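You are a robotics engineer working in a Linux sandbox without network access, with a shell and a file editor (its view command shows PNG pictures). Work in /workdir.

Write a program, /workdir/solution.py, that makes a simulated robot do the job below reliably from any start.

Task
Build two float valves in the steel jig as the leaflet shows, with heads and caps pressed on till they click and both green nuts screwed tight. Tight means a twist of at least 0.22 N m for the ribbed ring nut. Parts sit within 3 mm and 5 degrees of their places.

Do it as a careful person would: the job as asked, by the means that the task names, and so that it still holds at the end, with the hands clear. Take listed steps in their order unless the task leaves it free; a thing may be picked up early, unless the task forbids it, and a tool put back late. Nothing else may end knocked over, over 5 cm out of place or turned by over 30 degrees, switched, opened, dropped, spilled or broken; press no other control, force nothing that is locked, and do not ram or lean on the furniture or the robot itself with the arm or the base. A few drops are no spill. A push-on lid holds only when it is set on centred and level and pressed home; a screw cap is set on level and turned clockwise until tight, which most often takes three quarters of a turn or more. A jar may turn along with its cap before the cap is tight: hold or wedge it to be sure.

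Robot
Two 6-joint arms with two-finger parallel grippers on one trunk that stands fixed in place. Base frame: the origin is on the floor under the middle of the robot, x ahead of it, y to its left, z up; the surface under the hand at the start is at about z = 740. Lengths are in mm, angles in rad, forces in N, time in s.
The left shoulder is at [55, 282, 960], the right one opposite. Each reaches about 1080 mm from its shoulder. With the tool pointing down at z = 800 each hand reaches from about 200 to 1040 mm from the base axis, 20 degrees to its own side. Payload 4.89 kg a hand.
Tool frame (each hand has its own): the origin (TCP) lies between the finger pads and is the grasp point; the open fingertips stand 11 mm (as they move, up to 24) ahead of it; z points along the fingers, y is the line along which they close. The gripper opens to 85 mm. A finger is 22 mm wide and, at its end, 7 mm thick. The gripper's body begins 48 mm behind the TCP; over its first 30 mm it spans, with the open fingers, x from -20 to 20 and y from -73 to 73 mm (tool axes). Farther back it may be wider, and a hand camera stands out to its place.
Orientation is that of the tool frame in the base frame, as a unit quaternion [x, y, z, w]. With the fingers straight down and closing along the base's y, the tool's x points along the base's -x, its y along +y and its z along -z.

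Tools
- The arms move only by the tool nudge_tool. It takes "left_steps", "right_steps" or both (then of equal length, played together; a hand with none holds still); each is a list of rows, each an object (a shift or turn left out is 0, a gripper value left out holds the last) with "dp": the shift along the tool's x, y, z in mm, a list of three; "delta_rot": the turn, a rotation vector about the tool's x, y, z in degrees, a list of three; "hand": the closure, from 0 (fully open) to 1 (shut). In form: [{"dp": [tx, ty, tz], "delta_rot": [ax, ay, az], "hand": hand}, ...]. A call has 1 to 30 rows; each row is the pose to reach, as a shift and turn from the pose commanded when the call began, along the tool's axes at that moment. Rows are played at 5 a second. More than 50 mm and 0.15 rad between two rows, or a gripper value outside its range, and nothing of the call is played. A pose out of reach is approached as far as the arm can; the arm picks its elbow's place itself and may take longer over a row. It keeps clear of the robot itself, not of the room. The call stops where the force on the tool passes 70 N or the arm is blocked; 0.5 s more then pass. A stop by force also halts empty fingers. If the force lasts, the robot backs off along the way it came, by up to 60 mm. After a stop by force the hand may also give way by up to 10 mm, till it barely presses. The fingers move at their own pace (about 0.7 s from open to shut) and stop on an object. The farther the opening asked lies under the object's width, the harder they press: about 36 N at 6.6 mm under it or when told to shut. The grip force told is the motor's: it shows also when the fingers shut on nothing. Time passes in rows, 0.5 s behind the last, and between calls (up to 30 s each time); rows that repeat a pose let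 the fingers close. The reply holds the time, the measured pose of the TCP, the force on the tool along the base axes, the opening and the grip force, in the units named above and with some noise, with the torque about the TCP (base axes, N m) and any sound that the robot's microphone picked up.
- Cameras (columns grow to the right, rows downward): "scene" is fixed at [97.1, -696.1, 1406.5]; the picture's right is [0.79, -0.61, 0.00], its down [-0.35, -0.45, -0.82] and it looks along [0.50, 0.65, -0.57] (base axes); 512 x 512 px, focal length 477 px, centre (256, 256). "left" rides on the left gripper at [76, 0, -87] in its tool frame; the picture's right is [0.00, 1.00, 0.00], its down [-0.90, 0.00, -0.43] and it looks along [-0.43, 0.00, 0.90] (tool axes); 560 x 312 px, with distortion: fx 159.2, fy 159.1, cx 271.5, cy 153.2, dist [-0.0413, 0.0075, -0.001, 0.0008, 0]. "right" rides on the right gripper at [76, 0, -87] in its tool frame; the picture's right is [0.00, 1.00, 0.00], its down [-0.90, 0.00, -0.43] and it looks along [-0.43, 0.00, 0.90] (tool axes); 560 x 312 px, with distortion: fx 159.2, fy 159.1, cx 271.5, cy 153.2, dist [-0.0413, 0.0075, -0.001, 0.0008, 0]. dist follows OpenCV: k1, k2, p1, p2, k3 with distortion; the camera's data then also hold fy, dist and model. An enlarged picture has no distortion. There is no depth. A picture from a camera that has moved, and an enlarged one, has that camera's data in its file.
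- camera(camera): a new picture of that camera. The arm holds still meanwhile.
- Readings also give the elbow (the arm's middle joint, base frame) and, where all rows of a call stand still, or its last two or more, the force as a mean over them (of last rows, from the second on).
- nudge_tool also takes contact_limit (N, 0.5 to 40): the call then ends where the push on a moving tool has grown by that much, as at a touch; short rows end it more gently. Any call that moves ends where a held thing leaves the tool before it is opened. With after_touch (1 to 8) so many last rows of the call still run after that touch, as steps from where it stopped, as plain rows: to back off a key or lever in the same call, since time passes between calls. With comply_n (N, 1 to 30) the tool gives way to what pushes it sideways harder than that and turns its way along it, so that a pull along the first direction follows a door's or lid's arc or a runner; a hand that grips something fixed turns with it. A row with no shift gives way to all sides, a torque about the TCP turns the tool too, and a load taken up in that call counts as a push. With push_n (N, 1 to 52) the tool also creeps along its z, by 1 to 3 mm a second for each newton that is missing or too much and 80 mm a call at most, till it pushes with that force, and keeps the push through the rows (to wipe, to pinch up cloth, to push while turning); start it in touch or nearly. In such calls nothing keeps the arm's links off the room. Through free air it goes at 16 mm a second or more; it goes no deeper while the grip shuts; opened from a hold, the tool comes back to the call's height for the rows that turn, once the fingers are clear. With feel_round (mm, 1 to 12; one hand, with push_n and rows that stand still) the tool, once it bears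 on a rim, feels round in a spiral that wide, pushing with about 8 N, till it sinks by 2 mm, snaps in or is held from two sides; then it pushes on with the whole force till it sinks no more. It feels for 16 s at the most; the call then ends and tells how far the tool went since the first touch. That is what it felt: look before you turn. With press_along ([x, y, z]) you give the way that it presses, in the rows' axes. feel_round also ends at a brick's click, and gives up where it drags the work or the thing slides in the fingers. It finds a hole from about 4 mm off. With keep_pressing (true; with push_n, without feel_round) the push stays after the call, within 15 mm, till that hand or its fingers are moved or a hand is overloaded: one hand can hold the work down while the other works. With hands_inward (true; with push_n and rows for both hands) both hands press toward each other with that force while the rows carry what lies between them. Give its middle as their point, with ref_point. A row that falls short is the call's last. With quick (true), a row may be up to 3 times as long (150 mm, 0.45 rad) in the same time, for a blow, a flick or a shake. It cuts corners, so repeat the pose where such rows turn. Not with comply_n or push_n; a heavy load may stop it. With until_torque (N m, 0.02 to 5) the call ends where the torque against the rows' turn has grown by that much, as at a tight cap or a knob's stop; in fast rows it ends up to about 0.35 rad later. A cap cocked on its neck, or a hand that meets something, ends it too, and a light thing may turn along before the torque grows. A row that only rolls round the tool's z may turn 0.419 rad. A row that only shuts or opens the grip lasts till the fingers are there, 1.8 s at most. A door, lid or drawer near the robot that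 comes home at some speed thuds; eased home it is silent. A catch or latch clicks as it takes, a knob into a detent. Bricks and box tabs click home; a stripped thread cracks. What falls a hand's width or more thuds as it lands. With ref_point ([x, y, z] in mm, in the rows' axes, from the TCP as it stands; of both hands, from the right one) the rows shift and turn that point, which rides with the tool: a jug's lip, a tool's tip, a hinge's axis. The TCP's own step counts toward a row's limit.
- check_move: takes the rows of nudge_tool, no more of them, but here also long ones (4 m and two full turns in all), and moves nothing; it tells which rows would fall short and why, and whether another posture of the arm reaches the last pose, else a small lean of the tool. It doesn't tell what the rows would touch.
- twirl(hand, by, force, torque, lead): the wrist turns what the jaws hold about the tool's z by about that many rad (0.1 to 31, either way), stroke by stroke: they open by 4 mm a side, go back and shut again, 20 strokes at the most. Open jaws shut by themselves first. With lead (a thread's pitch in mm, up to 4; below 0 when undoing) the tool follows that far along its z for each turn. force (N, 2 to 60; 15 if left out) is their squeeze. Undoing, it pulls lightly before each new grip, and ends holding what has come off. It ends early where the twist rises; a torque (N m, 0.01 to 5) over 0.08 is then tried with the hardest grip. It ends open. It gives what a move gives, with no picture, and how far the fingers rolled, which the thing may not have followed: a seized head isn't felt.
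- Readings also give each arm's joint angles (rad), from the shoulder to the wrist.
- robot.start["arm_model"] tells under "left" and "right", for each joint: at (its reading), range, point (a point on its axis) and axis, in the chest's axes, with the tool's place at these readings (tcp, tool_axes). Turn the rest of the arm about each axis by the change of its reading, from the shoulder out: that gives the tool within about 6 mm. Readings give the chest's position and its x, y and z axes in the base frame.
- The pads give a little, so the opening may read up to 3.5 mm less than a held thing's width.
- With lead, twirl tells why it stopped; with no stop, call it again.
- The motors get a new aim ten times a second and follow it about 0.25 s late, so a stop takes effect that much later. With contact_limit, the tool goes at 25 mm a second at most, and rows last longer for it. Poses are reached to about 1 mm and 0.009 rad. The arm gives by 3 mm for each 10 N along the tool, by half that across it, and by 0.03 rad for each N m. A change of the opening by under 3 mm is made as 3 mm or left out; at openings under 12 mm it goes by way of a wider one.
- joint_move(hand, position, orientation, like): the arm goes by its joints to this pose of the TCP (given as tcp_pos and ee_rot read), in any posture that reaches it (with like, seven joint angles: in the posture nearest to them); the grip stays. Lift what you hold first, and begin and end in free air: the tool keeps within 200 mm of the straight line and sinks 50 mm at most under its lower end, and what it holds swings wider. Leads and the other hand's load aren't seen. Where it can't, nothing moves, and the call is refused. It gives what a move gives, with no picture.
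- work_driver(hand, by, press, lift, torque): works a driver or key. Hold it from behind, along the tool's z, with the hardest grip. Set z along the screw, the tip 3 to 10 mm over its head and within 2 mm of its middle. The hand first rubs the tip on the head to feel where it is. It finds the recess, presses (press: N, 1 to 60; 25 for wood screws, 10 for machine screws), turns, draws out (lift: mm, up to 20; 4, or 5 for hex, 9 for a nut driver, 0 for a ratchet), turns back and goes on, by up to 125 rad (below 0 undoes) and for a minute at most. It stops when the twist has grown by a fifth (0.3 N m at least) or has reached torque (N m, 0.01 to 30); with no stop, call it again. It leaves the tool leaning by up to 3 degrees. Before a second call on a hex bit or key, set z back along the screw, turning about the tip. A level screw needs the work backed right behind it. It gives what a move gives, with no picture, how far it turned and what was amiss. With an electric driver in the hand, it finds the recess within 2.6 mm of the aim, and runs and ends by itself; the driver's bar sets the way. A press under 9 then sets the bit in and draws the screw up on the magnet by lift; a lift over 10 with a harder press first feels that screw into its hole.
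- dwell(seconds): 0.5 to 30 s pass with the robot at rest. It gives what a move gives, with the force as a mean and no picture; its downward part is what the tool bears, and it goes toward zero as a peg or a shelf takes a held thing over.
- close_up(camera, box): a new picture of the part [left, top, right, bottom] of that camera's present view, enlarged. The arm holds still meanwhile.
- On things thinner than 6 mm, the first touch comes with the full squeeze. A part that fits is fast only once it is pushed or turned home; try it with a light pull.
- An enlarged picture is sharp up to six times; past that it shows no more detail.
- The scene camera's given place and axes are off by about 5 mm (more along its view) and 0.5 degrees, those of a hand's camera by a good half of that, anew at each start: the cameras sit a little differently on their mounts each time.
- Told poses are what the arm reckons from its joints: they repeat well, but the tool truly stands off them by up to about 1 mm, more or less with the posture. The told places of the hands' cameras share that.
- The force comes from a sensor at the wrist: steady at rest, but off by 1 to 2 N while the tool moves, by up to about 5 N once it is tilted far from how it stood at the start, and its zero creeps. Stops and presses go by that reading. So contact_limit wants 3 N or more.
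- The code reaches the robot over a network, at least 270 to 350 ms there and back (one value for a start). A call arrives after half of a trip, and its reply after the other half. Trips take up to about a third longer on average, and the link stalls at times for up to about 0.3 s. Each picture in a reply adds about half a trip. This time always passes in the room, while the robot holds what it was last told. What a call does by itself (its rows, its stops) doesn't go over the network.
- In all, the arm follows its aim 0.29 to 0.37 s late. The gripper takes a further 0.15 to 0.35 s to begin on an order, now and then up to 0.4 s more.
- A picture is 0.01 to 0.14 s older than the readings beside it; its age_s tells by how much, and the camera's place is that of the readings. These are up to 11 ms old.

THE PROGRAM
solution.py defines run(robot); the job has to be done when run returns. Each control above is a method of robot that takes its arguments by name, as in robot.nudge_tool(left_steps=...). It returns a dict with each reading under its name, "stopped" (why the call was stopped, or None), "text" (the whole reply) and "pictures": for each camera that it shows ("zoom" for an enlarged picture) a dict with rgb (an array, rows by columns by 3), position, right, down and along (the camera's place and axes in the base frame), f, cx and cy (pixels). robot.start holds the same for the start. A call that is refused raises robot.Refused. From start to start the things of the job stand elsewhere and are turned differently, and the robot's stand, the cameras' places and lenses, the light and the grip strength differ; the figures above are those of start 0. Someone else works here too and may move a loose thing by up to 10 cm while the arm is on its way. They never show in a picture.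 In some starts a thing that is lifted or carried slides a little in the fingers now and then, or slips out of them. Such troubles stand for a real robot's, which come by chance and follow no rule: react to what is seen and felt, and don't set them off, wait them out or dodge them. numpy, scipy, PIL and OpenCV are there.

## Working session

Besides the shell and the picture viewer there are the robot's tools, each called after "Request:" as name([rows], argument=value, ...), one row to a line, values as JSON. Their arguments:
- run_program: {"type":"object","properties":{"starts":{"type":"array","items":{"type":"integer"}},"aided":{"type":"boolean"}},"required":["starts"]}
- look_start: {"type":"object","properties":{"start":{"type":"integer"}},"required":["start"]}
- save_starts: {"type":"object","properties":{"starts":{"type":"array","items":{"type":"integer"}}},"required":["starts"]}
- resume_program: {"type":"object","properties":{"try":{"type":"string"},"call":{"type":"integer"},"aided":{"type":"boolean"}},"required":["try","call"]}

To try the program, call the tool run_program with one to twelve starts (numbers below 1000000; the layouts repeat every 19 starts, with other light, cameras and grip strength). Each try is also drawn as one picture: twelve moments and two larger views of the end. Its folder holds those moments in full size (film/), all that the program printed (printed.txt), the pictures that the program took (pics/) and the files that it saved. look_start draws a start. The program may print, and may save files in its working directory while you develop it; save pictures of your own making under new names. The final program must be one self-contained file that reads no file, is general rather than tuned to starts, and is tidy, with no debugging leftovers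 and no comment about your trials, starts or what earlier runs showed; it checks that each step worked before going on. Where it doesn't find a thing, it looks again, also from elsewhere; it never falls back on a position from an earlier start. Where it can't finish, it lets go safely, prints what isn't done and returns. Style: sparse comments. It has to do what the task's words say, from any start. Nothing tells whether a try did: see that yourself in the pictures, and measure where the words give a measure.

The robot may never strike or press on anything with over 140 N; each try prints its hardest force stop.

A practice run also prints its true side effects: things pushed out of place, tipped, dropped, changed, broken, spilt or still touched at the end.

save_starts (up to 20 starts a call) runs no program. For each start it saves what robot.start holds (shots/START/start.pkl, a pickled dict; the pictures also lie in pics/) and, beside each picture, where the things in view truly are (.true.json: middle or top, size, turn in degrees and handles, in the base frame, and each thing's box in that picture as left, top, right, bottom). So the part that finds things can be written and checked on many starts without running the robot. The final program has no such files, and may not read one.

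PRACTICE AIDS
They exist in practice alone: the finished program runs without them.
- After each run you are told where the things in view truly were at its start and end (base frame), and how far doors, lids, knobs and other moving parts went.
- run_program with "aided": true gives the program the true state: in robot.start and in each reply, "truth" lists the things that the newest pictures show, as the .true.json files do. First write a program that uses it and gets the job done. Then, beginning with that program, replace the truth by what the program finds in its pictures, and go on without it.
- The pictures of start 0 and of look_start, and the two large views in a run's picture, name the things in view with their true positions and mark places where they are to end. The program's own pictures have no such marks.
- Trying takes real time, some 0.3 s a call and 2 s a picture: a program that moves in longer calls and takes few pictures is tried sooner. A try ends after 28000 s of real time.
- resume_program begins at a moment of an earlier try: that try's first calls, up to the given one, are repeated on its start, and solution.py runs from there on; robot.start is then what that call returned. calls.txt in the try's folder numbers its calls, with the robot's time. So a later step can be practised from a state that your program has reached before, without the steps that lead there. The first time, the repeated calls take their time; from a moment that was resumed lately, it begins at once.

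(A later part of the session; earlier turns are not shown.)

```bash
cd /workdir; cut -c1-700 runs/004_start14/printed.txt | head -60; ls runs/004_start14/pics runs/004_start14; cat runs/004_start14/calls.txt
```

```text
dict_keys(['stopped', 'text', 'clock', 'left_tcp_pos', 'left_ee_rot', 'left_wrist_force', 'left_wrist_torque', 'left_opening', 'left_gripper_force', 'left_joint angles', 'left_elbow', 'right_tcp_pos', 'right_ee_rot', 'right_wrist_force', 'right_wrist_torque', 'right_opening', 'right_gripper_force', 'right_joint angles', 'right_elbow', 'chest position', 'chest axes', 'truth', 'pictures', 'arm_model'])
[{'name': 'riser tube', 'centre': [747.0, 357.0, 831.0], 'size': [40.0, 40.0, 170.0], 'yaw': -88.0, 'tilt': 0, 'foot_top_z': [746.0, 916.0]}, {'name': 'height collar', 'centre': [659.0, 193.0, 758.0], 'size': [34.0, 34.0, 24.0], 'yaw': -99.0, 'tilt': 0, 'foot_top_z': [746.0, 770.0]}, {'name': 'float guard', 'centre': [744.0, 267.0, 764.0], 'size': [57.0, 57.0, 36.0], 'yaw': 95.0, 'tilt': 0, 'foot_top_z': [746.0, 782.0]}, {'name': 'ring float', 'centre': [742.0, 173.0, 771.0], 'size': [49.0, 49.0, 50.0], 'yaw': 54.0, 'tilt': 0, 'foot_top_z': [746.0, 796.0]}, {'name': 'inlet filter', 'centre': [524.0, 115.0, 768.0], 'size': [18.0, 18.0, 44.0], 'yaw': -97.0, 'tilt': 0, 'foot_top_z': [746.0, 790
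go right [620 -80 900] -> [620.2 -81.6 899.9] ang err 0.0 None clock 3.0 real 0.63 []
clock: 3.0
left_tcp_pos: [566.4, 313.1, 1076.4]
left_ee_rot: [-0.001, 1.0, 0.0, -0.001]
left_wrist_force: [0.0, -0.8, -0.7]
left_wrist_torque: [0.12, 0.0, 0.01]
left_opening: 85.1
left_gripper_force: 0.0
left_joint angles: [-0.054, 0.033, 0.0, 1.707, 1.738, 1.571, -0.054]
left_elbow: [74.1, 414.1, 1385.0]
right_tcp_pos: [620.2, -81.6, 899.9]
right_ee_rot: [0.0, 1.0, 0.0, 0.0]
right_wrist_force: [0.2, 0.0, 0.0]
right_wrist_torque: [0.0, 0.01, 0.01]
right_opening: 85.1
right_gripper_force: 0.0
right_joint angles: [0.337, 0.489, 0.0, 1.597, 2.087, 1.571, 0.337]
right_elbow: [246.0, -347.0, 1335.1]
right joints allow a turn about the tool's z of: [2.618, -3.316]
chest position: [0.1, 0.0, 959.9]
chest axes: [[1.0, 0.0, 0.0], [0.0, 1.0, 0.0001], [0.0, -0.0001, 1.0]]
dict_keys(['stopped', 'text', 'clock', 'left_tcp_pos', 'left_ee_rot', 'left_wrist_force', 'left_wrist_torque', 'left_opening', 'left_gripper_force', 'left_joint angles', 'left_elbow', 'right_tcp_pos', 'right_ee_rot', 'right_wrist_force', 'right_wrist_torque', 'right_opening', 'right_gripper_force', 'right_joint angles', 'right_elbow', "right joints allow a turn about the tool's z of", 'chest position', 'chest axes', 'truth', 'pictures'])
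[{'name': 'riser tube', 'centre': [747.0, 357.0, 831.0], 'size': [40.0, 40.0, 170.0], 'yaw': -88.0, 'tilt': 0, 'foot_top_z': [746.0, 916.0]}, {'name': 'height collar', 'centre': [659.0, 193.0, 758.0], 'size': [34.0, 34.0, 24.0], 'yaw': -99.0, 'tilt': 0, 'foot_top_z': [746.0, 770.0]}, {'name': 'float guard', 'centre': [744.0, 267.0, 764.0], 'size': [57.0, 57.0, 36.0], 'yaw': 95.0, 'tilt': 0, 'foot_top_z': [746.0, 782.0]}, {'name': 'ring float', 'centre': [742.0, 173.0, 771.0], 'size': [49.0, 49.0, 50.0], 'yaw': 54.0, 'tilt': 0, 'foot_top_z': [746.0, 796.0]}, {'name': 'inlet filter', 'centre': [524.0, 115.0, 768.0], 'size': [18.0, 18.0, 44.0], 'yaw': -97.0, 'tilt': 0, 'foot_top_z': [746.0, 790
zoom 0.41 5.17 times; it has an f, cx and cy of its own {'position': array([542.9, -80.7, 987.5]), 'right': array([-1.5e-03,  1.0e+00,  4.0e-04]), 'down': array([0.9024, 0.0011, 0.4309]), 'along': array([ 0.4309,  0.0011, -0.9024]), 'f': 823.2, 'cx': 292.9, 'cy': 182.9, 'age_s': 0.039} (312, 560, 3)
zoom 0.42 2.55 times; it has an f, cx and cy of its own {'position': array([542.9, -80.6, 987.5]), 'right': array([-1.5e-03,  1.0e+00,  3.0e-04]), 'down': array([0.9024, 0.0012, 0.4308]), 'along': array([ 4.308e-01,  9.000e-04, -9.024e-01]), 'f': 406.3, 'cx': 200.4, 'cy': 169.2, 'age_s': 0.018} (312, 560, 3)
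zoom 0.39 10.34 times; it has an f, cx and cy of its own {'position': array([542.9, -80.6, 987.5]), 'right': array([-1.5e-03,  1.0e+00,  2.0e-04]), 'down': array([0.9025, 0.0012, 0.4308]), 'along': array([ 4.308e-01,  9.000e-04, -9.025e-01]), 'f': 1646.4, 'cx': -36.5, 'cy': 209.9, 'age_s': 0.03} (312, 560, 3)
taken dict_keys(['stopped', 'text', 'taken', 'truth', 'pictures'])
0.95 times; it has an f, cx and cy of its own dict_keys(['stopped', 'text', '0.95 times; it has an f, cx and cy of its own', 'truth', 'pictures']) (312, 560, 3)
1.77 times; it has an f, cx and cy of its own dict_keys(['stopped', 'text', '1.77 times; it has an f, cx and cy of its own', 'truth', 'pictures']) (312, 560, 3)
clock: 7.4
left_tcp_pos: [566.4, 313.1, 1076.3]
left_ee_rot: [-0.001, 1.0, 0.0, -0.001]
left_wrist_force: [0.0, -0.8, -0.8]
left_mean force: [0.04, -0.63, -0.66]
left_wrist_torque: [0.13, 0.0, -0.01]
left_opening: 85.1
left_gripper_force: 0.0
left_joint angles: [-0.054, 0.033, 0.0, 1.707, 1.738, 1.571, -0.054]
left_elbow: [74.1, 414.1, 1385.0]
right_tcp_pos: [620.1, -81.5, 899.9]
right_ee_rot: [0.0, 1.0, 0.0, 0.0]
right_wrist_force: [-0.1, 0.2, 0.0]
right_mean force: [0.02, 0.16, -0.01]
right_wrist_torque: [-0.04, -0.03, 0.02]
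right_opening: 85.1
right_gripper_force: 0.0
right_joint angles: [0.337, 0.489, 0.0, 1.597, 2.086, 1.571, 0.337]
right_elbow: [246.0, -347.0, 1335.1]
chest position: [0.1, 0.0, 959.9]
chest axes: [[1.0, 0.0, 0.0], [0.0, 1.0, 0.0], [0.0, 0.0, 1.0]] dict_keys(['stopped', 'text', 'clock', 'left_tcp_pos', 'left_ee_rot', 'left_wrist_force', 'left_mean force', 'left_wrist_torque', 'left_opening', 'left_gripper_force', 'left_joint angles', 'left_elbow', 'right_tcp_pos', 'right_ee_rot', 'right_wrist_force', 'right_mean force', 'right_wrist_torque', 'right_opening', 'right_gripper_force', 'right_joint angles', 'right_elbow', 'chest position', 'chest axes', 'truth', 'pictures'])
right hand would fall short: row 1 (row 1: joint 3 at its end (1 is at the shoulder); short by 21.0 mm and 0.297 rad; no clear posture reaches the last pose from here) dict_keys(['stopped', 'text', 'right hand would fall short', 'truth', 'pictures'])
right hand would fall short: row 1 (row 1: joint 3 at its end (1 is at the shoulder); short by 630.0 mm and 0.0 rad; no clear posture reaches the last pose from here) dict_keys(['stopped', 'text', 'right hand would fall short', 'truth', 'pictures'])
clock: 9.6
left_tcp_pos: [566.8, 313.1, 1076.5]
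left_ee_rot: [0.0, 1.0, 0.0, -0.001]
left_wrist_force: [-0.1, -0.5, -0.3]
left_wrist_torque: [0.07, 0.01, 0.01]
left_opening: 85.1
runs/004_start14:
calls.txt
film
film.png
pics
printed.txt
solution.py

runs/004_start14/pics:
000_left.json
000_left.png
000_right.json
000_right.png
000_scene.json
000_scene.png
002_zoom.json
002_zoom.png
003_zoom.json
003_zoom.png
004_zoom.json
004_zoom.png
005_right.json
005_right.png
006_zoom.json
006_zoom.png
008_zoom.json
008_zoom.png
1 3.0 s nudge_tool
2 3.4 s close_up
3 3.9 s close_up
4 4.4 s close_up
5 4.9 s camera
6 5.4 s close_up
7 5.9 s close_up
8 7.4 s dwell
9 7.8 s check_move
10 8.1 s check_move
11 9.6 s joint_move
12 12.4 s nudge_tool
13 14.1 s nudge_tool
```

```bash
cd /workdir; cat > dev/mont.py <<'EOF'
import sys
from PIL import Image, ImageDraw
def mont(files,out,cols=3,scale=1.0,label=True):
    ims=[Image.open(f).convert('RGB') for f in files]
    if scale!=1: ims=[im.resize((int(im.width*scale),int(im.height*scale)),Image.LANCZOS) for im in ims]
    w=max(i.width for i in ims); h=max(i.height for i in ims)
    rows=(len(ims)+cols-1)//cols
    W=Image.new('RGB',(w*cols,h*rows))
    for j,(im,f) in enumerate(zip(ims,files)):
        W.paste(im,((j%cols)*w,(j//cols)*h))
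        if label: ImageDraw.Draw(W).text(((j%cols)*w+3,(j//cols)*h+2),f.split('/')[-1][:-4],fill=(255,255,0))
    W.save(out)
if __name__=='__main__':
    mont(sys.argv[4:],sys.argv[1],int(sys.argv[2]),float(sys.argv[3]))
EOF
python3 dev/mont.py /tmp/a.png 3 1 runs/004_start14/pics/00[2-8]*.png
```

```text
(no output)
```

View /tmp/a.png

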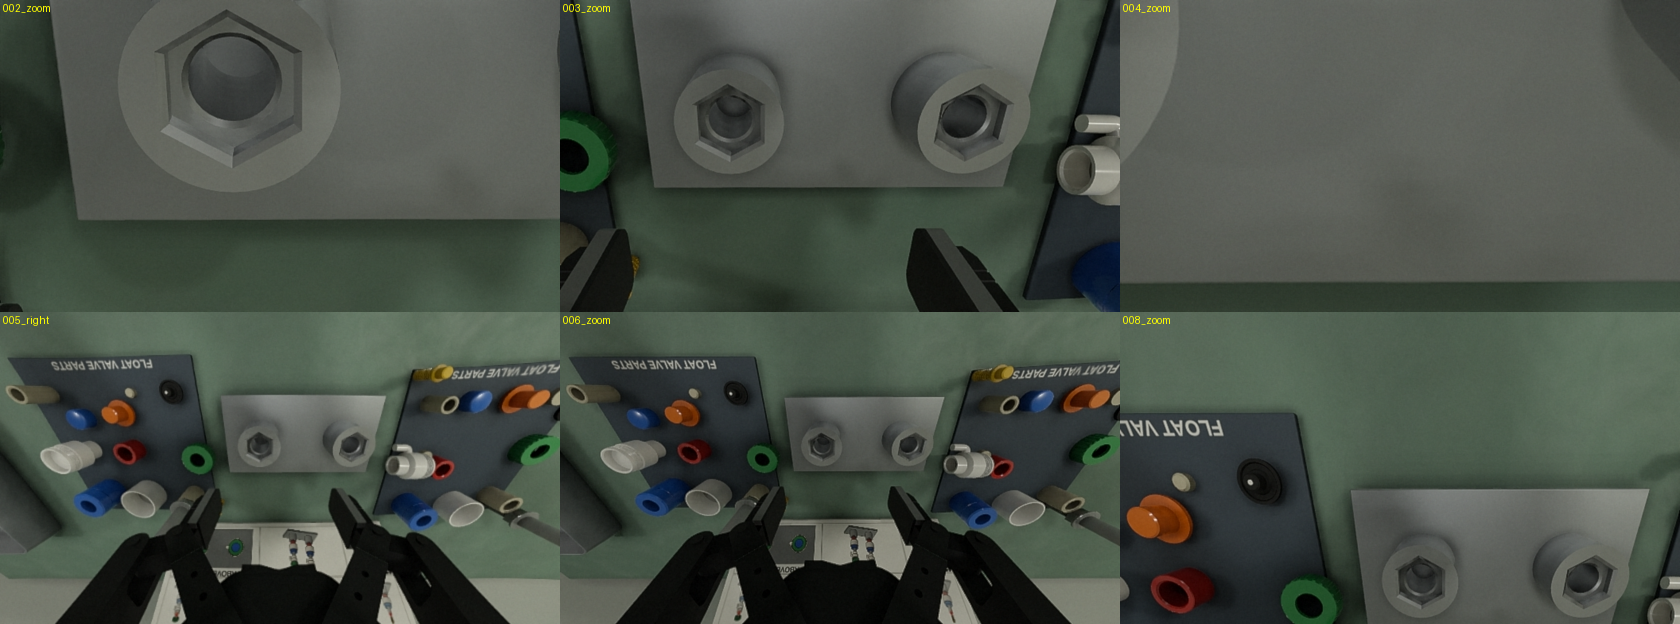

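```bash
cd /workdir; cat > dev/base0.py <<'EOF'
import numpy as np, time, pickle
from scipy.spatial.transform import Rotation as Rot
np.set_printoptions(precision=2,suppress=True,linewidth=200)
DOWN=np.diag([-1.,1,-1])
def rz(a): return Rot.from_euler('z',a,degrees=True).as_matrix()
def ry(a): return Rot.from_euler('y',a,degrees=True).as_matrix()
def rx(a): return Rot.from_euler('x',a,degrees=True).as_matrix()
CAMR=np.array([[0,1,0],[-.9026,0,-.4305],[-.4305,0,.9026]]).T
CAMP=np.array([76,0,-87.])
LOG=[]
class Arm:
    def __init__(s,robot,side):
        s.r=robot; s.side=side; s.read(robot.start); s.hand=0; s.cp,s.cR=s.p.copy(),s.R.copy()
    def read(s,r):
        s.last=r
        s.p=np.array(r[s.side+'_tcp_pos'],float); s.R=Rot.from_quat(r[s.side+'_ee_rot']).as_matrix()
        s.open=r[s.side+'_opening']; s.f=np.array(r[s.side+'_wrist_force']); s.q=np.array(r[s.side+'_joint angles'])
    def rows(s,p,R,step=45,astep=0.14):
        dp=s.cR.T@(np.array(p)-s.cp); rv=Rot.from_matrix(s.cR.T@R).as_rotvec()
        n=max(1,int(np.ceil(max(np.linalg.norm(dp)/step,np.linalg.norm(rv)/astep))))
        return [{'dp':list(map(float,dp*k/n)),'delta_rot':list(map(float,np.degrees(rv)*k/n))} for k in range(1,n+1)]
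    def go(s,p,R,hand=None,step=45,hold=0,quiet=False,**kw):
        rows=s.rows(p,R,step)
        rows+=[dict(rows[-1]) for _ in range(hold)]
        if hand is not None:
            for r in rows: r['hand']=hand
        t=time.time()
        r=s.r.nudge_tool(**{s.side+'_steps':rows},**kw)
        s.read(r)
        if r['stopped'] or kw: s.cp,s.cR=s.p.copy(),s.R.copy()
        else: s.cp,s.cR=np.array(p,float),R.copy()
        if not quiet: print('go',s.side,np.round(p,1),'err',s.p-p,'ang',np.degrees(Rot.from_matrix(s.R@R.T).as_rotvec()),'f',s.f,'open',s.open,r['stopped'],'t',r['clock'])
        return r
    def grip(s,w):
        return s.go(s.cp,s.cR,hand=float(np.clip(1-w/85,0,1)),hold=2)
    def jm(s,p,R,**kw):
        r=s.r.joint_move(hand=s.side,position=[float(v) for v in p],orientation=[float(v) for v in Rot.from_matrix(R).as_quat()],**kw)
        s.read(r); s.cp,s.cR=np.array(p,float),R.copy()
        print('jm',s.side,np.round(p,1),'err',s.p-p,s.q,r['stopped'])
    def zoom_at(s,P,size=60,tag=''):
        c=s.p+s.R@CAMP; M=s.R@CAMR
        q=M.T@(np.array(P)-c); x,y=q[:2]/q[2]; r2=x*x+y*y; k=1-.0413*r2+.0075*r2*r2
        u=271.5+159.2*x*k; v=153.2+159.1*y*k
        h=max(26,size/2/q[2]*159.2); w=h
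        r=s.r.close_up(camera=s.side,box=[int(max(0,u-w)),int(max(0,v-h)),int(min(560,u+w)),int(min(312,v+h))])
        pic=r['pictures']['zoom']
        LOG.append(dict(pic=pic,tag=tag,side=s.side,p=s.p.copy(),R=s.R.copy(),P=np.array(P)))
        return pic
def look_pose(P,d,up,dist):
    # tool pose whose camera looks along d at P, picture's up along `up`
    d=np.array(d,float); d/=np.linalg.norm(d); dn=-np.array(up,float); dn-=d*(d@dn); dn/=np.linalg.norm(dn)
    M=np.stack([np.cross(dn,d),dn,d],1)@rx(-22)
    R=M@CAMR.T
    return np.array(P)-d*dist-R@CAMP,R
EOF
cat dev/base0.py > solution.py; cat >> solution.py <<'EOF'
def run(robot):
    L=Arm(robot,'left'); R=Arm(robot,'right')
    P=np.array([640,-85,950.])
    R.go(P,DOWN)
    for d in ([30,0,0],[-30,0,0],[0,30,0],[0,-30,0],[0,0,30],[0,0,-30]):
        R.go(P+d,DOWN,quiet=True); R.go(P,DOWN); R.read(robot.dwell(seconds=1)); print('   later',R.p-P)
    for k in (1,2,3,4,3,2,1,0,-1,-2,-3,-4,-3,-2,-1,0): R.go(P+[0,k*0.5,0],DOWN)
    for k in (1,2,3,4,3,2,1,0,-1,-2,-3,-4,-3,-2,-1,0): R.go(P+[k*0.5,0,0],DOWN)
    for w in (70,60,50,40,30,20,10,0,20,85): R.grip(w)
    print(R.last['text'])
EOF
```

```text
(no output)
```

Request:
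run_program(starts=[14], aided=true)

```text
start 14: the program ran to its end; ended at 85 s after 61 calls; force stops 0; side effects: none; picture: runs/005_start14/film.png
truly, at the start (base frame, mm): riser tube middle [747.0, 357.0, 831.0], turned -88.0 degrees; height collar middle [659.0, 193.0, 758.0], turned -99.0 degrees; float guard middle [744.0, 267.0, 764.0], turned 95.0 degrees; ring float middle [742.0, 173.0, 771.0], turned 54.0 degrees; inlet filter middle [524.0, 115.0, 768.0], turned -97.0 degrees; rubber diaphragm middle [569.0, 363.0, 753.0], turned -114.0 degrees; pilot insert middle [553.0, 269.0, 759.0], turned -87.0 degrees; riser tube middle [718.0, -227.0, 833.0], turned -90.0 degrees; height collar middle [630.0, -310.0, 758.0], turned -90.0 degrees; float guard middle [718.0, -312.0, 764.0], turned -90.0 degrees; ring float middle [711.0, -384.0, 771.0], turned -2.0 degrees; inlet filter middle [740.0, -183.0, 762.0], turned -179.0 degrees; rubber diaphragm middle [545.0, -222.0, 759.0], turned -90.0 degrees; pilot insert middle [572.0, -306.0, 759.0], turned 34.0 degrees; spout head middle [646.0, 133.0, 763.0], turned 179.0 degrees; ribbed ring nut middle [630.0, 346.0, 754.0], turned 97.0 degrees
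truly, at the end (base frame, mm): riser tube middle [747.0, 357.0, 831.0], turned -88.0 degrees; height collar middle [659.0, 193.0, 758.0], turned -99.0 degrees; float guard middle [744.0, 267.0, 764.0], turned 95.0 degrees; ring float middle [742.0, 173.0, 771.0], turned 54.0 degrees; inlet filter middle [524.0, 115.0, 768.0], turned -97.0 degrees; rubber diaphragm middle [569.0, 363.0, 753.0], turned -114.0 degrees; pilot insert middle [553.0, 269.0, 759.0], turned -87.0 degrees; riser tube middle [718.0, -227.0, 833.0], turned -90.0 degrees; height collar middle [630.0, -310.0, 758.0], turned -90.0 degrees; float guard middle [718.0, -312.0, 764.0], turned -90.0 degrees; ring float middle [711.0, -384.0, 771.0], turned -2.0 degrees; inlet filter middle [740.0, -183.0, 762.0], turned -179.0 degrees; rubber diaphragm middle [545.0, -222.0, 759.0], turned -90.0 degrees; pilot insert middle [572.0, -306.0, 759.0], turned 34.0 degrees; spout head middle [646.0, 133.0, 763.0], turned 179.0 degrees; ribbed ring nut middle [630.0, 346.0, 754.0], turned 97.0 degrees
 open 85.1 None t 57.9
go right [638.5 -85.  950. ] err [-0.1 -0.4  0.5] ang [0. 0. 0.] f [0.2 0.  0. ] open 85.1 None t 59.0
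go right [638. -85. 950.] err [-0.7  0.   0.6] ang [0. 0. 0.] f [ 0.  -0.3  0.2] open 85.1 None t 60.1
go right [638.5 -85.  950. ] err [-0.1 -0.4  0.4] ang [0. 0. 0.] f [ 0.   0.1 -0.1] open 85.1 None t 61.3
go right [639. -85. 950.] err [-0.6 -0.4  0.4] ang [0. 0. 0.] f [0.1 0.2 0.1] open 85.1 None t 62.4
go right [639.5 -85.  950. ] err [0.1 0.  0.6] ang [0. 0. 0.] f [0.2 0.1 0. ] open 85.1 None t 63.7
go right [640. -85. 950.] err [-0.2 -0.2  0.5] ang [0. 0. 0.] f [0.3 0.1 0.1] open 85.1 None t 64.8
go right [640. -85. 950.] err [-0.2 -0.2  0.5] ang [0. 0. 0.] f [ 0.1 -0.2  0.1] open 70.4 None t 66.8
go right [640. -85. 950.] err [-0.2 -0.2  0.5] ang [0. 0. 0.] f [0.3 0.  0.3] open 60.5 None t 68.7
go right [640. -85. 950.] err [-0.2 -0.2  0.5] ang [0. 0. 0.] f [ 0.4 -0.2  0.2] open 50.4 None t 70.6
go right [640. -85. 950.] err [-0.2 -0.2  0.5] ang [0. 0. 0.] f [0.1 0.3 0.2] open 40.5 None t 72.5
go right [640. -85. 950.] err [-0.2 -0.2  0.5] ang [0. 0. 0.] f [ 0.  -0.1  0.1] open 30.4 None t 74.5
go right [640. -85. 950.] err [-0.2 -0.2  0.5] ang [0. 0. 0.] f [ 0.  -0.2  0.2] open 20.5 None t 76.4
go right [640. -85. 950.] err [-0.2 -0.2  0.5] ang [0. 0. 0.] f [-0.1 -0.5  0.2] open 10.3 None t 78.3
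go right [640. -85. 950.] err [-0.2 -0.1  0.5] ang [0. 0. 0.] f [ 0.1 -0.2  0.1] open 0.0 None t 80.2
go right [640. -85. 950.] err [-0.2 -0.2  0.5] ang [0. 0. 0.] f [ 0.1 -0.1  0. ] open 20.0 None t 82.2
go right [640. -85. 950.] err [-0.2 -0.2  0.5] ang [0. 0. 0.] f [-0.1  0.   0. ] open 85.1 None t 84.5
clock: 84.5
left_tcp_pos: [566.4, 313.2, 1076.4]
left_ee_rot: [-0.001, 1.0, 0.0, -0.001]
left_wrist_force: [0.2, -0.6, -0.4]
left_mean force: [0.25, -0.58, -0.31]
left_wrist_torque: [0.09, 0.02, 0.0]
left_opening: 85.1
left_gripper_force: 0.1
left_joint angles: [-0.054, 0.033, 0.0, 1.707, 1.738, 1.571, -0.054]
left_elbow: [74.1, 414.1, 1385.0]
right_tcp_pos: [639.8, -85.2, 950.5]
right_ee_rot: [0.0, 1.0, 0.0, 0.0]
right_wrist_force: [-0.1, 0.0, 0.0]
right_mean force: [0.02, -0.2, 0.22]
right_wrist_torque: [0.0, -0.02, 0.0]
right_opening: 85.1
right_gripper_force: 0.0
right_joint angles: [0.323, 0.469, 0.0, 1.484, 1.953, 1.571, 0.321]
right_elbow: [240.1, -352.0, 1338.8]
right joints allow a turn about the tool's z of: [2.618, -3.316]
chest position: [0.1, 0.0, 959.9]
chest axes: [[1.0, 0.0, 0.0], [0.0, 1.0, 0.0], [0.0, 0.0, 1.0]]
```

```bash
cd /workdir; cat $(ls -d runs/* | tail -1)/printed.txt | head -58
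```

```text
go right [640. -85. 950.] err [-0.2 -1.6  0.6] ang [0. 0. 0.] f [ 0.  -0.6  0.4] open 85.1 None t 2.8
go right [640. -85. 950.] err [ 0.2  0.1 -0.2] ang [ 0.   -0.11  0.  ] f [ 0.1 -0.1  0.6] open 85.1 None t 5.9
   later [0.1 0.2 0.2]
go right [640. -85. 950.] err [ 0.2 -0.3  0.5] ang [0.   0.11 0.  ] f [-0.6  0.1 -0.1] open 85.1 None t 10.1
   later [ 0.  -0.3  0.7]
go right [640. -85. 950.] err [-0.4 -0.3  0.3] ang [0. 0. 0.] f [0.2 0.5 0.2] open 85.1 None t 14.4
   later [-0.4  0.1  0.3]
go right [640. -85. 950.] err [-0.3  0.1  0.2] ang [-0.11  0.    0.  ] f [-0.3 -0.8  0.1] open 85.1 None t 18.5
   later [-0.3 -0.2  0.2]
go right [640. -85. 950.] err [-0.2 -0.1  0.3] ang [0. 0. 0.] f [0.5 0.4 0.8] open 85.1 None t 22.6
   later [-0.2 -0.2  0.2]
go right [640. -85. 950.] err [-0.4 -0.3  0.9] ang [0. 0. 0.] f [ 0.3 -0.3 -0.5] open 85.1 None t 26.7
   later [-0.4 -0.3  0.8]
go right [640.  -84.5 950. ] err [-0.4 -0.8  0.7] ang [0. 0. 0.] f [ 0.3 -0.2 -0.5] open 85.1 None t 29.7
go right [640. -84. 950.] err [ 0.2 -0.2  0.7] ang [0. 0. 0.] f [ 0.6 -0.3 -0.2] open 85.1 None t 30.8
go right [640.  -83.5 950. ] err [-0.7 -0.4  0.6] ang [0. 0. 0.] f [ 0.1  0.  -0.1] open 85.1 None t 31.9
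go right [640. -83. 950.] err [0.  0.1 0.5] ang [0. 0. 0.] f [ 0.5 -0.5  0. ] open 85.1 None t 33.0
go right [640.  -83.5 950. ] err [-0.4  0.2  0.7] ang [0. 0. 0.] f [ 0.2 -0.5  0. ] open 85.1 None t 34.2
go right [640. -84. 950.] err [-0.5  0.5  0.8] ang [0. 0. 0.] f [ 0.4 -0.3  0.2] open 85.1 None t 35.3
go right [640.  -84.5 950. ] err [0.3 0.2 0.4] ang [0. 0. 0.] f [0.5 0.  0.2] open 85.1 None t 36.4
go right [640. -85. 950.] err [-0.2  0.   0.5] ang [0. 0. 0.] f [0.3 0.4 0. ] open 85.1 None t 37.5
go right [640.  -85.5 950. ] err [-0.2  0.6  0.4] ang [0. 0. 0.] f [0.2 0.3 0.1] open 85.1 None t 38.7
go right [640. -86. 950.] err [ 0.1 -0.4  0.5] ang [0. 0. 0.] f [0.3 0.3 0.2] open 85.1 None t 39.8
go right [640.  -86.5 950. ] err [0.1 0.1 0.5] ang [0. 0. 0.] f [0.1 0.4 0.3] open 85.1 None t 41.0
go right [640. -87. 950.] err [-0.5 -0.3  0.5] ang [0. 0. 0.] f [0.2 0.3 0.1] open 85.1 None t 42.1
go right [640.  -86.5 950. ] err [-0.1  0.1  0.4] ang [0. 0. 0.] f [0.1 0.1 0.4] open 85.1 None t 43.2
go right [640. -86. 950.] err [-0.1 -0.5  0.5] ang [0. 0. 0.] f [0.4 0.1 0.3] open 85.1 None t 44.3
go right [640.  -85.5 950. ] err [-0.3  0.4  0.4] ang [0. 0. 0.] f [ 0.  -0.3  0.3] open 85.1 None t 45.5
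go right [640. -85. 950.] err [-0.3 -0.1  0.5] ang [0. 0. 0.] f [0.1 0.  0.1] open 85.1 None t 46.6
go right [640.5 -85.  950. ] err [-0.8 -0.1  0.4] ang [0. 0. 0.] f [ 0.2 -0.1  0.1] open 85.1 None t 47.7
go right [641. -85. 950.] err [-0.4 -0.7  0.6] ang [0. 0. 0.] f [0.1 0.1 0.3] open 85.1 None t 48.8
go right [641.5 -85.  950. ] err [-0.5  0.4  0.5] ang [0. 0. 0.] f [0.1 0.1 0.3] open 85.1 None t 50.0
go right [642. -85. 950.] err [-0.1 -0.3  0.3] ang [0. 0. 0.] f [ 0.1 -0.5 -0.1] open 85.1 None t 51.1
go right [641.5 -85.  950. ] err [-0.5  0.3  0.5] ang [0. 0. 0.] f [-0.2 -0.2 -0.2] open 85.1 None t 52.2
go right [641. -85. 950.] err [-0.1  0.3  0.5] ang [0. 0. 0.] f [-0.4 -0.3  0. ] open 85.1 None t 53.4
go right [640.5 -85.  950. ] err [-0.1 -0.6  0.3] ang [0. 0. 0.] f [-0.5  0.   0.1] open 85.1 None t 54.5
go right [640. -85. 950.] err [-0.4  0.   0.4] ang [0. 0. 0.] f [-0.5 -0.1 -0.1] open 85.1 None t 55.6
go right [639.5 -85.  950. ] err [0.1 0.  0.4] ang [0. 0. 0.] f [-0.4  0.   0. ] open 85.1 None t 56.8
go right [639. -85. 950.] err [-0.2  0.4  0.7] ang [0. 0. 0.] f [-0.1  0.   0.4] open 85.1 None t 57.9
go right [638.5 -85.  950. ] err [-0.1 -0.4  0.5] ang [0. 0. 0.] f [0.2 0.  0. ] open 85.1 None t 59.0
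go right [638. -85. 950.] err [-0.7  0.   0.6] ang [0. 0. 0.] f [ 0.  -0.3  0.2] open 85.1 None t 60.1
go right [638.5 -85.  950. ] err [-0.1 -0.4  0.4] ang [0. 0. 0.] f [ 0.   0.1 -0.1] open 85.1 None t 61.3
go right [639. -85. 950.] err [-0.6 -0.4  0.4] ang [0. 0. 0.] f [0.1 0.2 0.1] open 85.1 None t 62.4
go right [639.5 -85.  950. ] err [0.1 0.  0.6] ang [0. 0. 0.] f [0.2 0.1 0. ] open 85.1 None t 63.7
go right [640. -85. 950.] err [-0.2 -0.2  0.5] ang [0. 0. 0.] f [0.3 0.1 0.1] open 85.1 None t 64.8
go right [640. -85. 950.] err [-0.2 -0.2  0.5] ang [0. 0. 0.] f [ 0.1 -0.2  0.1] open 70.4 None t 66.8
go right [640. -85. 950.] err [-0.2 -0.2  0.5] ang [0. 0. 0.] f [0.3 0.  0.3] open 60.5 None t 68.7
go right [640. -85. 950.] err [-0.2 -0.2  0.5] ang [0. 0. 0.] f [ 0.4 -0.2  0.2] open 50.4 None t 70.6
go right [640. -85. 950.] err [-0.2 -0.2  0.5] ang [0. 0. 0.] f [0.1 0.3 0.2] open 40.5 None t 72.5
go right [640. -85. 950.] err [-0.2 -0.2  0.5] ang [0. 0. 0.] f [ 0.  -0.1  0.1] open 30.4 None t 74.5
go right [640. -85. 950.] err [-0.2 -0.2  0.5] ang [0. 0. 0.] f [ 0.  -0.2  0.2] open 20.5 None t 76.4
go right [640. -85. 950.] err [-0.2 -0.2  0.5] ang [0. 0. 0.] f [-0.1 -0.5  0.2] open 10.3 None t 78.3
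go right [640. -85. 950.] err [-0.2 -0.1  0.5] ang [0. 0. 0.] f [ 0.1 -0.2  0.1] open 0.0 None t 80.2
go right [640. -85. 950.] err [-0.2 -0.2  0.5] ang [0. 0. 0.] f [ 0.1 -0.1  0. ] open 20.0 None t 82.2
go right [640. -85. 950.] err [-0.2 -0.2  0.5] ang [0. 0. 0.] f [-0.1  0.   0. ] open 85.1 None t 84.5
clock: 84.5
left_tcp_pos: [566.4, 313.2, 1076.4]
left_ee_rot: [-0.001, 1.0, 0.0, -0.001]
```

```bash
cd /workdir; cat > dev/kin.py <<'EOF'
import numpy as np, pickle
from scipy.spatial.transform import Rotation as Rot
class Kin:
    def __init__(s,start,side):
        m=start['arm_model'][side]; idx=[0,1,3,4,5,6]
        s.at=np.array(m['at'])[idx]; s.rng=np.array(m['range'])[idx]
        s.pt=np.array(m['point'])[idx]+start['chest position']; s.ax=np.array(m['axis'])[idx]
        s.ax/=np.linalg.norm(s.ax,axis=1)[:,None]
        s.tcp=np.array(m['tcp'])+start['chest position']; s.R=np.array(m['tool_axes']).T
    def fk(s,q):
        R=np.eye(3); t=np.zeros(3); pts=[]; axs=[]
        for i in range(6):
            pts.append(R@s.pt[i]+t); axs.append(R@s.ax[i])
            Ri=Rot.from_rotvec(s.ax[i]*(q[i]-s.at[i])).as_matrix()
            t=t+R@(s.pt[i]-Ri@s.pt[i]); R=R@Ri
        return R@s.tcp+t,R@s.R,np.array(pts),np.array(axs)
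    def ik(s,p,R,q):
        q=np.array(q,float)
        for _ in range(60):
            P,Q,pts,axs=s.fk(q)
            e=np.r_[p-P,200*Rot.from_matrix(R@Q.T).as_rotvec()]
            if np.linalg.norm(e)<.1: return q
            J=np.vstack([np.cross(axs,P-pts).T,200*axs.T])
            dq=np.linalg.solve(J.T@J+25*np.eye(6),J.T@e); q+=dq*min(1,.3/np.abs(dq).max())
        return None
EOF
cat > /tmp/t.py <<'EOF'
import sys; sys.path.insert(0,'/workdir/dev')
from base0 import *; from kin import *
st=pickle.load(open('/workdir/shots/14/start.pkl','rb'))
K=Kin(st,'left')
P=np.array([620,-60,1000.])
for d in ([.7,-.7,0],[.7,-.7,.5],[.7,-.7,-.5],[-.5,-.85,0],[0,-1,0]):
    p,R=look_pose(P,d,[0,0,1],170)
    q=K.at.copy(); r0=Rot.from_matrix(K.R); rv=(Rot.from_matrix(R)*r0.inv()).as_rotvec()
    for t in np.linspace(0,1,20):
        q=K.ik(K.tcp+(p-K.tcp)*t,(Rot.from_rotvec(rv*t)*r0).as_matrix(),q)
        if q is None: break
    print(d,p,q, None if q is None else K.fk(q)[2][3:].round(0).tolist())
EOF
python3 /tmp/t.py
```

```text
[0.7, -0.7, 0] [564.48  -4.48 929.45] [0.32 0.96 2.04 4.64 1.11 3.17] [[441.0, 285.0, 815.0], [400.0, 164.0, 815.0], [464.0, 96.0, 921.0]]
[0.7, -0.7, 0.5] [592.93 -32.93 901.63] [0.39 1.31 1.53 4.98 1.24 3.35] [[543.0, 212.0, 695.0], [494.0, 94.0, 695.0], [506.0, 54.0, 830.0]]
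[0.7, -0.7, -0.5] [547.95  12.05 972.43] [0.32 0.47 2.26 3.86 1.15 2.95] [[389.0, 303.0, 978.0], [349.0, 183.0, 978.0], [456.0, 104.0, 1029.0]]
[-0.5, -0.85, 0] [659.81   7.68 929.45] [ 0.1   1.12  0.79  0.19  0.44 -0.13] [[809.0, 341.0, 1014.0], [797.0, 215.0, 1014.0], [732.0, 130.0, 921.0]]
[0, -1, 0] [620.    18.52 929.45] [ 0.05  0.66  1.87  1.88 -0.08  0.92] [[546.0, 391.0, 975.0], [540.0, 264.0, 975.0], [620.0, 160.0, 921.0]]
```

```bash
cd /workdir; cat dev/base0.py > solution.py; cat >> solution.py <<'EOF'
import sys
def run(robot):
    sys.stdout=open('log.txt','w')
    L=Arm(robot,'left'); R=Arm(robot,'right')
    P=np.array([600,-35,1030.])
    RL=rx(-45)@DOWN; RR=rx(45)@DOWN@rz(90)
    print(RR)
    RL2=rx(-70)@DOWN; RR2=rx(70)@DOWN@rz(90)
    parts=[('cap',545,-345,746,14,28,8,0),('diaph',545,-222,752,14,12,6,0),('insert',572,-306,746,27,22,10,0),('collar',630,-310,746,24,34,8,0),('nut',630,-230,746,16,50,8,90),
      ('head',630,-394,746,52,40,10,90),('guard',718,-312,746,36,57,8,90),('float',711,-384,746,50,49,10,90),('filter',524,115,746,44,10,8,0),('tube',718,-227,748,170,24,30,0)]
    for name,x,y,z0,h,w,depth,yaw in parts:
        print('==',name)
        Rg=rz(yaw)@DOWN
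        zt=z0+h-depth+23
        L.go([560,330,1100],DOWN,hand=1.0)
        R.go([x,y,1020],Rg,hand=max(0,1-(w+16)/85))
        R.go([x,y,zt+60],Rg); R.zoom_at([x,y,z0+h-5],70,name+'_top')
        R.go([x,y,zt],Rg,step=20,contact_limit=10)
        R.grip(max(0,w-12)); print(R.open,R.last['right_gripper_force'])
        R.zoom_at([x,y,z0+h-5],70,name+'_held')
        R.go([x,y,zt+60],Rg,step=20)
        R.go([x,y,1030],Rg)
        off=zt-(z0+h/2)
        for RRk,RLk,tag in ((RR,RL,'side'),(RR2,RL2,'under')):
            pts=[off] if h<100 else [off+50,off+15]
            for o in pts:
                R.go(P-RRk[:,2]*o,RRk)
                L.go(P-RLk@np.array([76,0,80.]),RLk)
                L.zoom_at(P,max(h,w)*1.25 if h<100 else 90,name+'_'+tag); LOG[-1].update(rp=R.p.copy(),rR=R.R.copy(),off=off)
                if name in('head',) or (name in ('tube','diaph') and tag=='side'):
                    for a in (-90,-45,-135):
                        L.go(P-RLk@np.array([76,0,150.]),RLk)
                        R.go(P-RRk[:,2]*o,RRk@rz(a))
                        L.zoom_at(P,max(h,w)*1.25 if h<100 else 90,name+'_'+tag+str(a)); LOG[-1].update(rp=R.p.copy(),rR=R.R.copy(),off=off)
                    R.go(P-RRk[:,2]*o,RRk)
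                L.go(P-RLk@np.array([76,0,180.]),RLk)
        L.go([560,330,1100],DOWN,hand=1.0)
        R.go([x,y,1030],Rg); R.go([x,y,zt+30],Rg); R.go([x,y,zt+.3],Rg,step=10,contact_limit=6)
        R.grip(min(85,w+16)); R.go([x,y,1020],Rg)
        pickle.dump(LOG,open('log.pkl','wb'))
    sys.stdout.flush()
EOF
```

```text
(no output)
```

Request:
run_program(starts=[14], aided=true)

```text
start 14: the program ran to its end; ended at 550 s after 288 calls; force stops 0; side effects: none; picture: runs/006_start14/film.png
truly, at the start (base frame, mm): riser tube middle [747.0, 357.0, 831.0], turned -88.0 degrees; height collar middle [659.0, 193.0, 758.0], turned -99.0 degrees; float guard middle [744.0, 267.0, 764.0], turned 95.0 degrees; ring float middle [742.0, 173.0, 771.0], turned 54.0 degrees; inlet filter middle [524.0, 115.0, 768.0], turned -97.0 degrees; rubber diaphragm middle [569.0, 363.0, 753.0], turned -114.0 degrees; pilot insert middle [553.0, 269.0, 759.0], turned -87.0 degrees; riser tube middle [718.0, -227.0, 833.0], turned -90.0 degrees; height collar middle [630.0, -310.0, 758.0], turned -90.0 degrees; float guard middle [718.0, -312.0, 764.0], turned -90.0 degrees; ring float middle [711.0, -384.0, 771.0], turned -2.0 degrees; inlet filter middle [740.0, -183.0, 762.0], turned -179.0 degrees; rubber diaphragm middle [545.0, -222.0, 759.0], turned -90.0 degrees; pilot insert middle [572.0, -306.0, 759.0], turned 34.0 degrees; spout head middle [646.0, 133.0, 763.0], turned 179.0 degrees; ribbed ring nut middle [630.0, 346.0, 754.0], turned 97.0 degrees
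truly, at the end (base frame, mm): riser tube middle [747.0, 357.0, 831.0], turned -88.0 degrees; height collar middle [659.0, 193.0, 758.0], turned -99.0 degrees; float guard middle [744.0, 267.0, 764.0], turned 95.0 degrees; ring float middle [742.0, 173.0, 771.0], turned 54.0 degrees; inlet filter middle [524.0, 115.0, 768.0], turned -97.0 degrees; rubber diaphragm middle [569.0, 363.0, 753.0], turned -114.0 degrees; pilot insert middle [553.0, 269.0, 759.0], turned -87.0 degrees; riser tube middle [719.0, -227.0, 833.0], turned -89.0 degrees; height collar middle [632.0, -310.0, 758.0], turned -91.0 degrees; float guard middle [718.0, -311.0, 764.0], turned -90.0 degrees; ring float middle [711.0, -383.0, 771.0], turned -2.0 degrees; inlet filter middle [740.0, -183.0, 762.0], turned -179.0 degrees; rubber diaphragm middle [545.0, -222.0, 759.0], turned -90.0 degrees; pilot insert middle [573.0, -306.0, 759.0], turned 33.0 degrees; spout head middle [646.0, 133.0, 763.0], turned 179.0 degrees; ribbed ring nut middle [630.0, 346.0, 754.0], turned 97.0 degrees
```

```bash
cd /workdir; D=$(ls -d runs/* | tail -1); ls $D; grep -v None $D/log.txt | head -58
```

```text
calls.txt
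film
film.png
log.pkl
log.txt
pics
printed.txt
solution.py
[[-0.    1.    0.  ]
 [ 0.71  0.    0.71]
 [ 0.71  0.   -0.71]]
== cap
16.1 0.0
== diaph
10.8 36.8
== insert
21.6 36.2
== collar
34.0 36.8
== nut
37.5 0.0
== head
40.0 37.2
== guard
56.8 36.9
== float
48.3 36.7
== filter
12.4 36.6
== tube
22.1 33.8
```

```bash
cd /workdir; cat > dev/mlog.py <<'EOF'
import sys,pickle,re
from PIL import Image, ImageDraw
L=pickle.load(open(sys.argv[1],'rb')); pat=sys.argv[2]; cols=int(sys.argv[3]); crop=int(sys.argv[4]) if len(sys.argv)>4 else 560
S=[(i,l) for i,l in enumerate(L) if re.search(pat,l['tag'])]
rows=(len(S)+cols-1)//cols
W=Image.new('RGB',(crop*cols,312*rows))
for j,(i,l) in enumerate(S):
    im=Image.fromarray(l['pic']['rgb']).crop((280-crop//2,0,280+crop//2,312))
    ImageDraw.Draw(im).text((3,2),f"{i} {l['tag']}",fill=(255,255,0))
    W.paste(im,((j%cols)*crop,(j//cols)*312))
W.save('/tmp/a.png'); print(len(S))
EOF
python3 dev/mlog.py runs/006_start14/log.pkl '^(cap|diaph|insert|collar|nut|guard)' 6 330
```

```text
27
```

View /tmp/a.png

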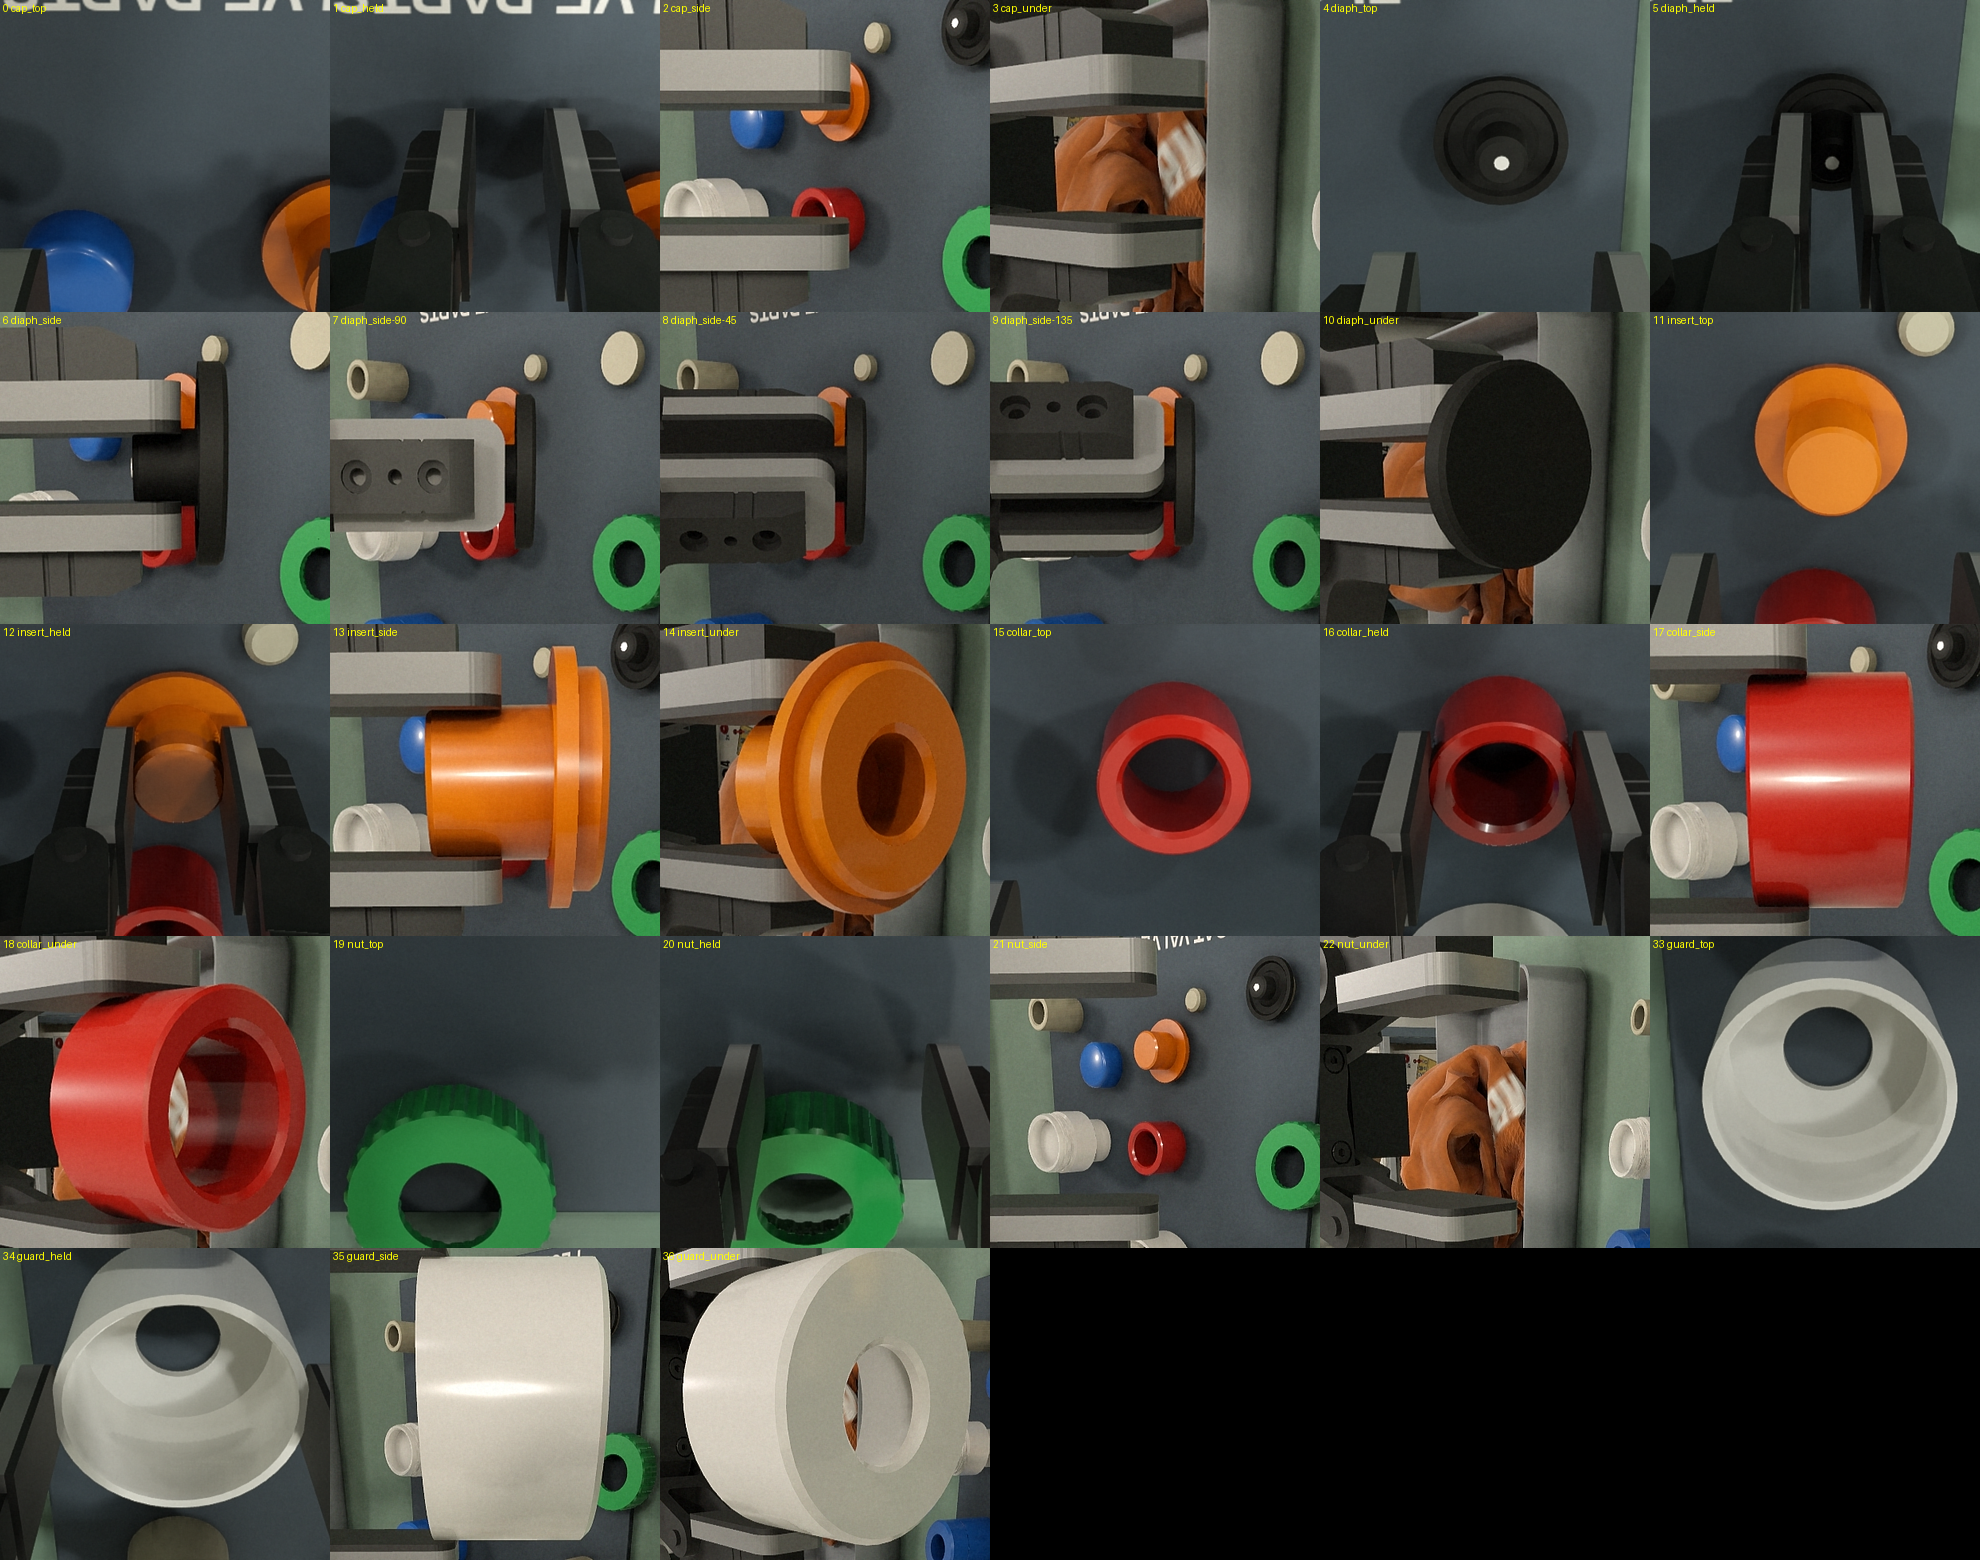

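```bash
cd /workdir; python3 dev/mlog.py runs/006_start14/log.pkl '^(head|float|filter|tube)' 6 330
```

```text
30
```

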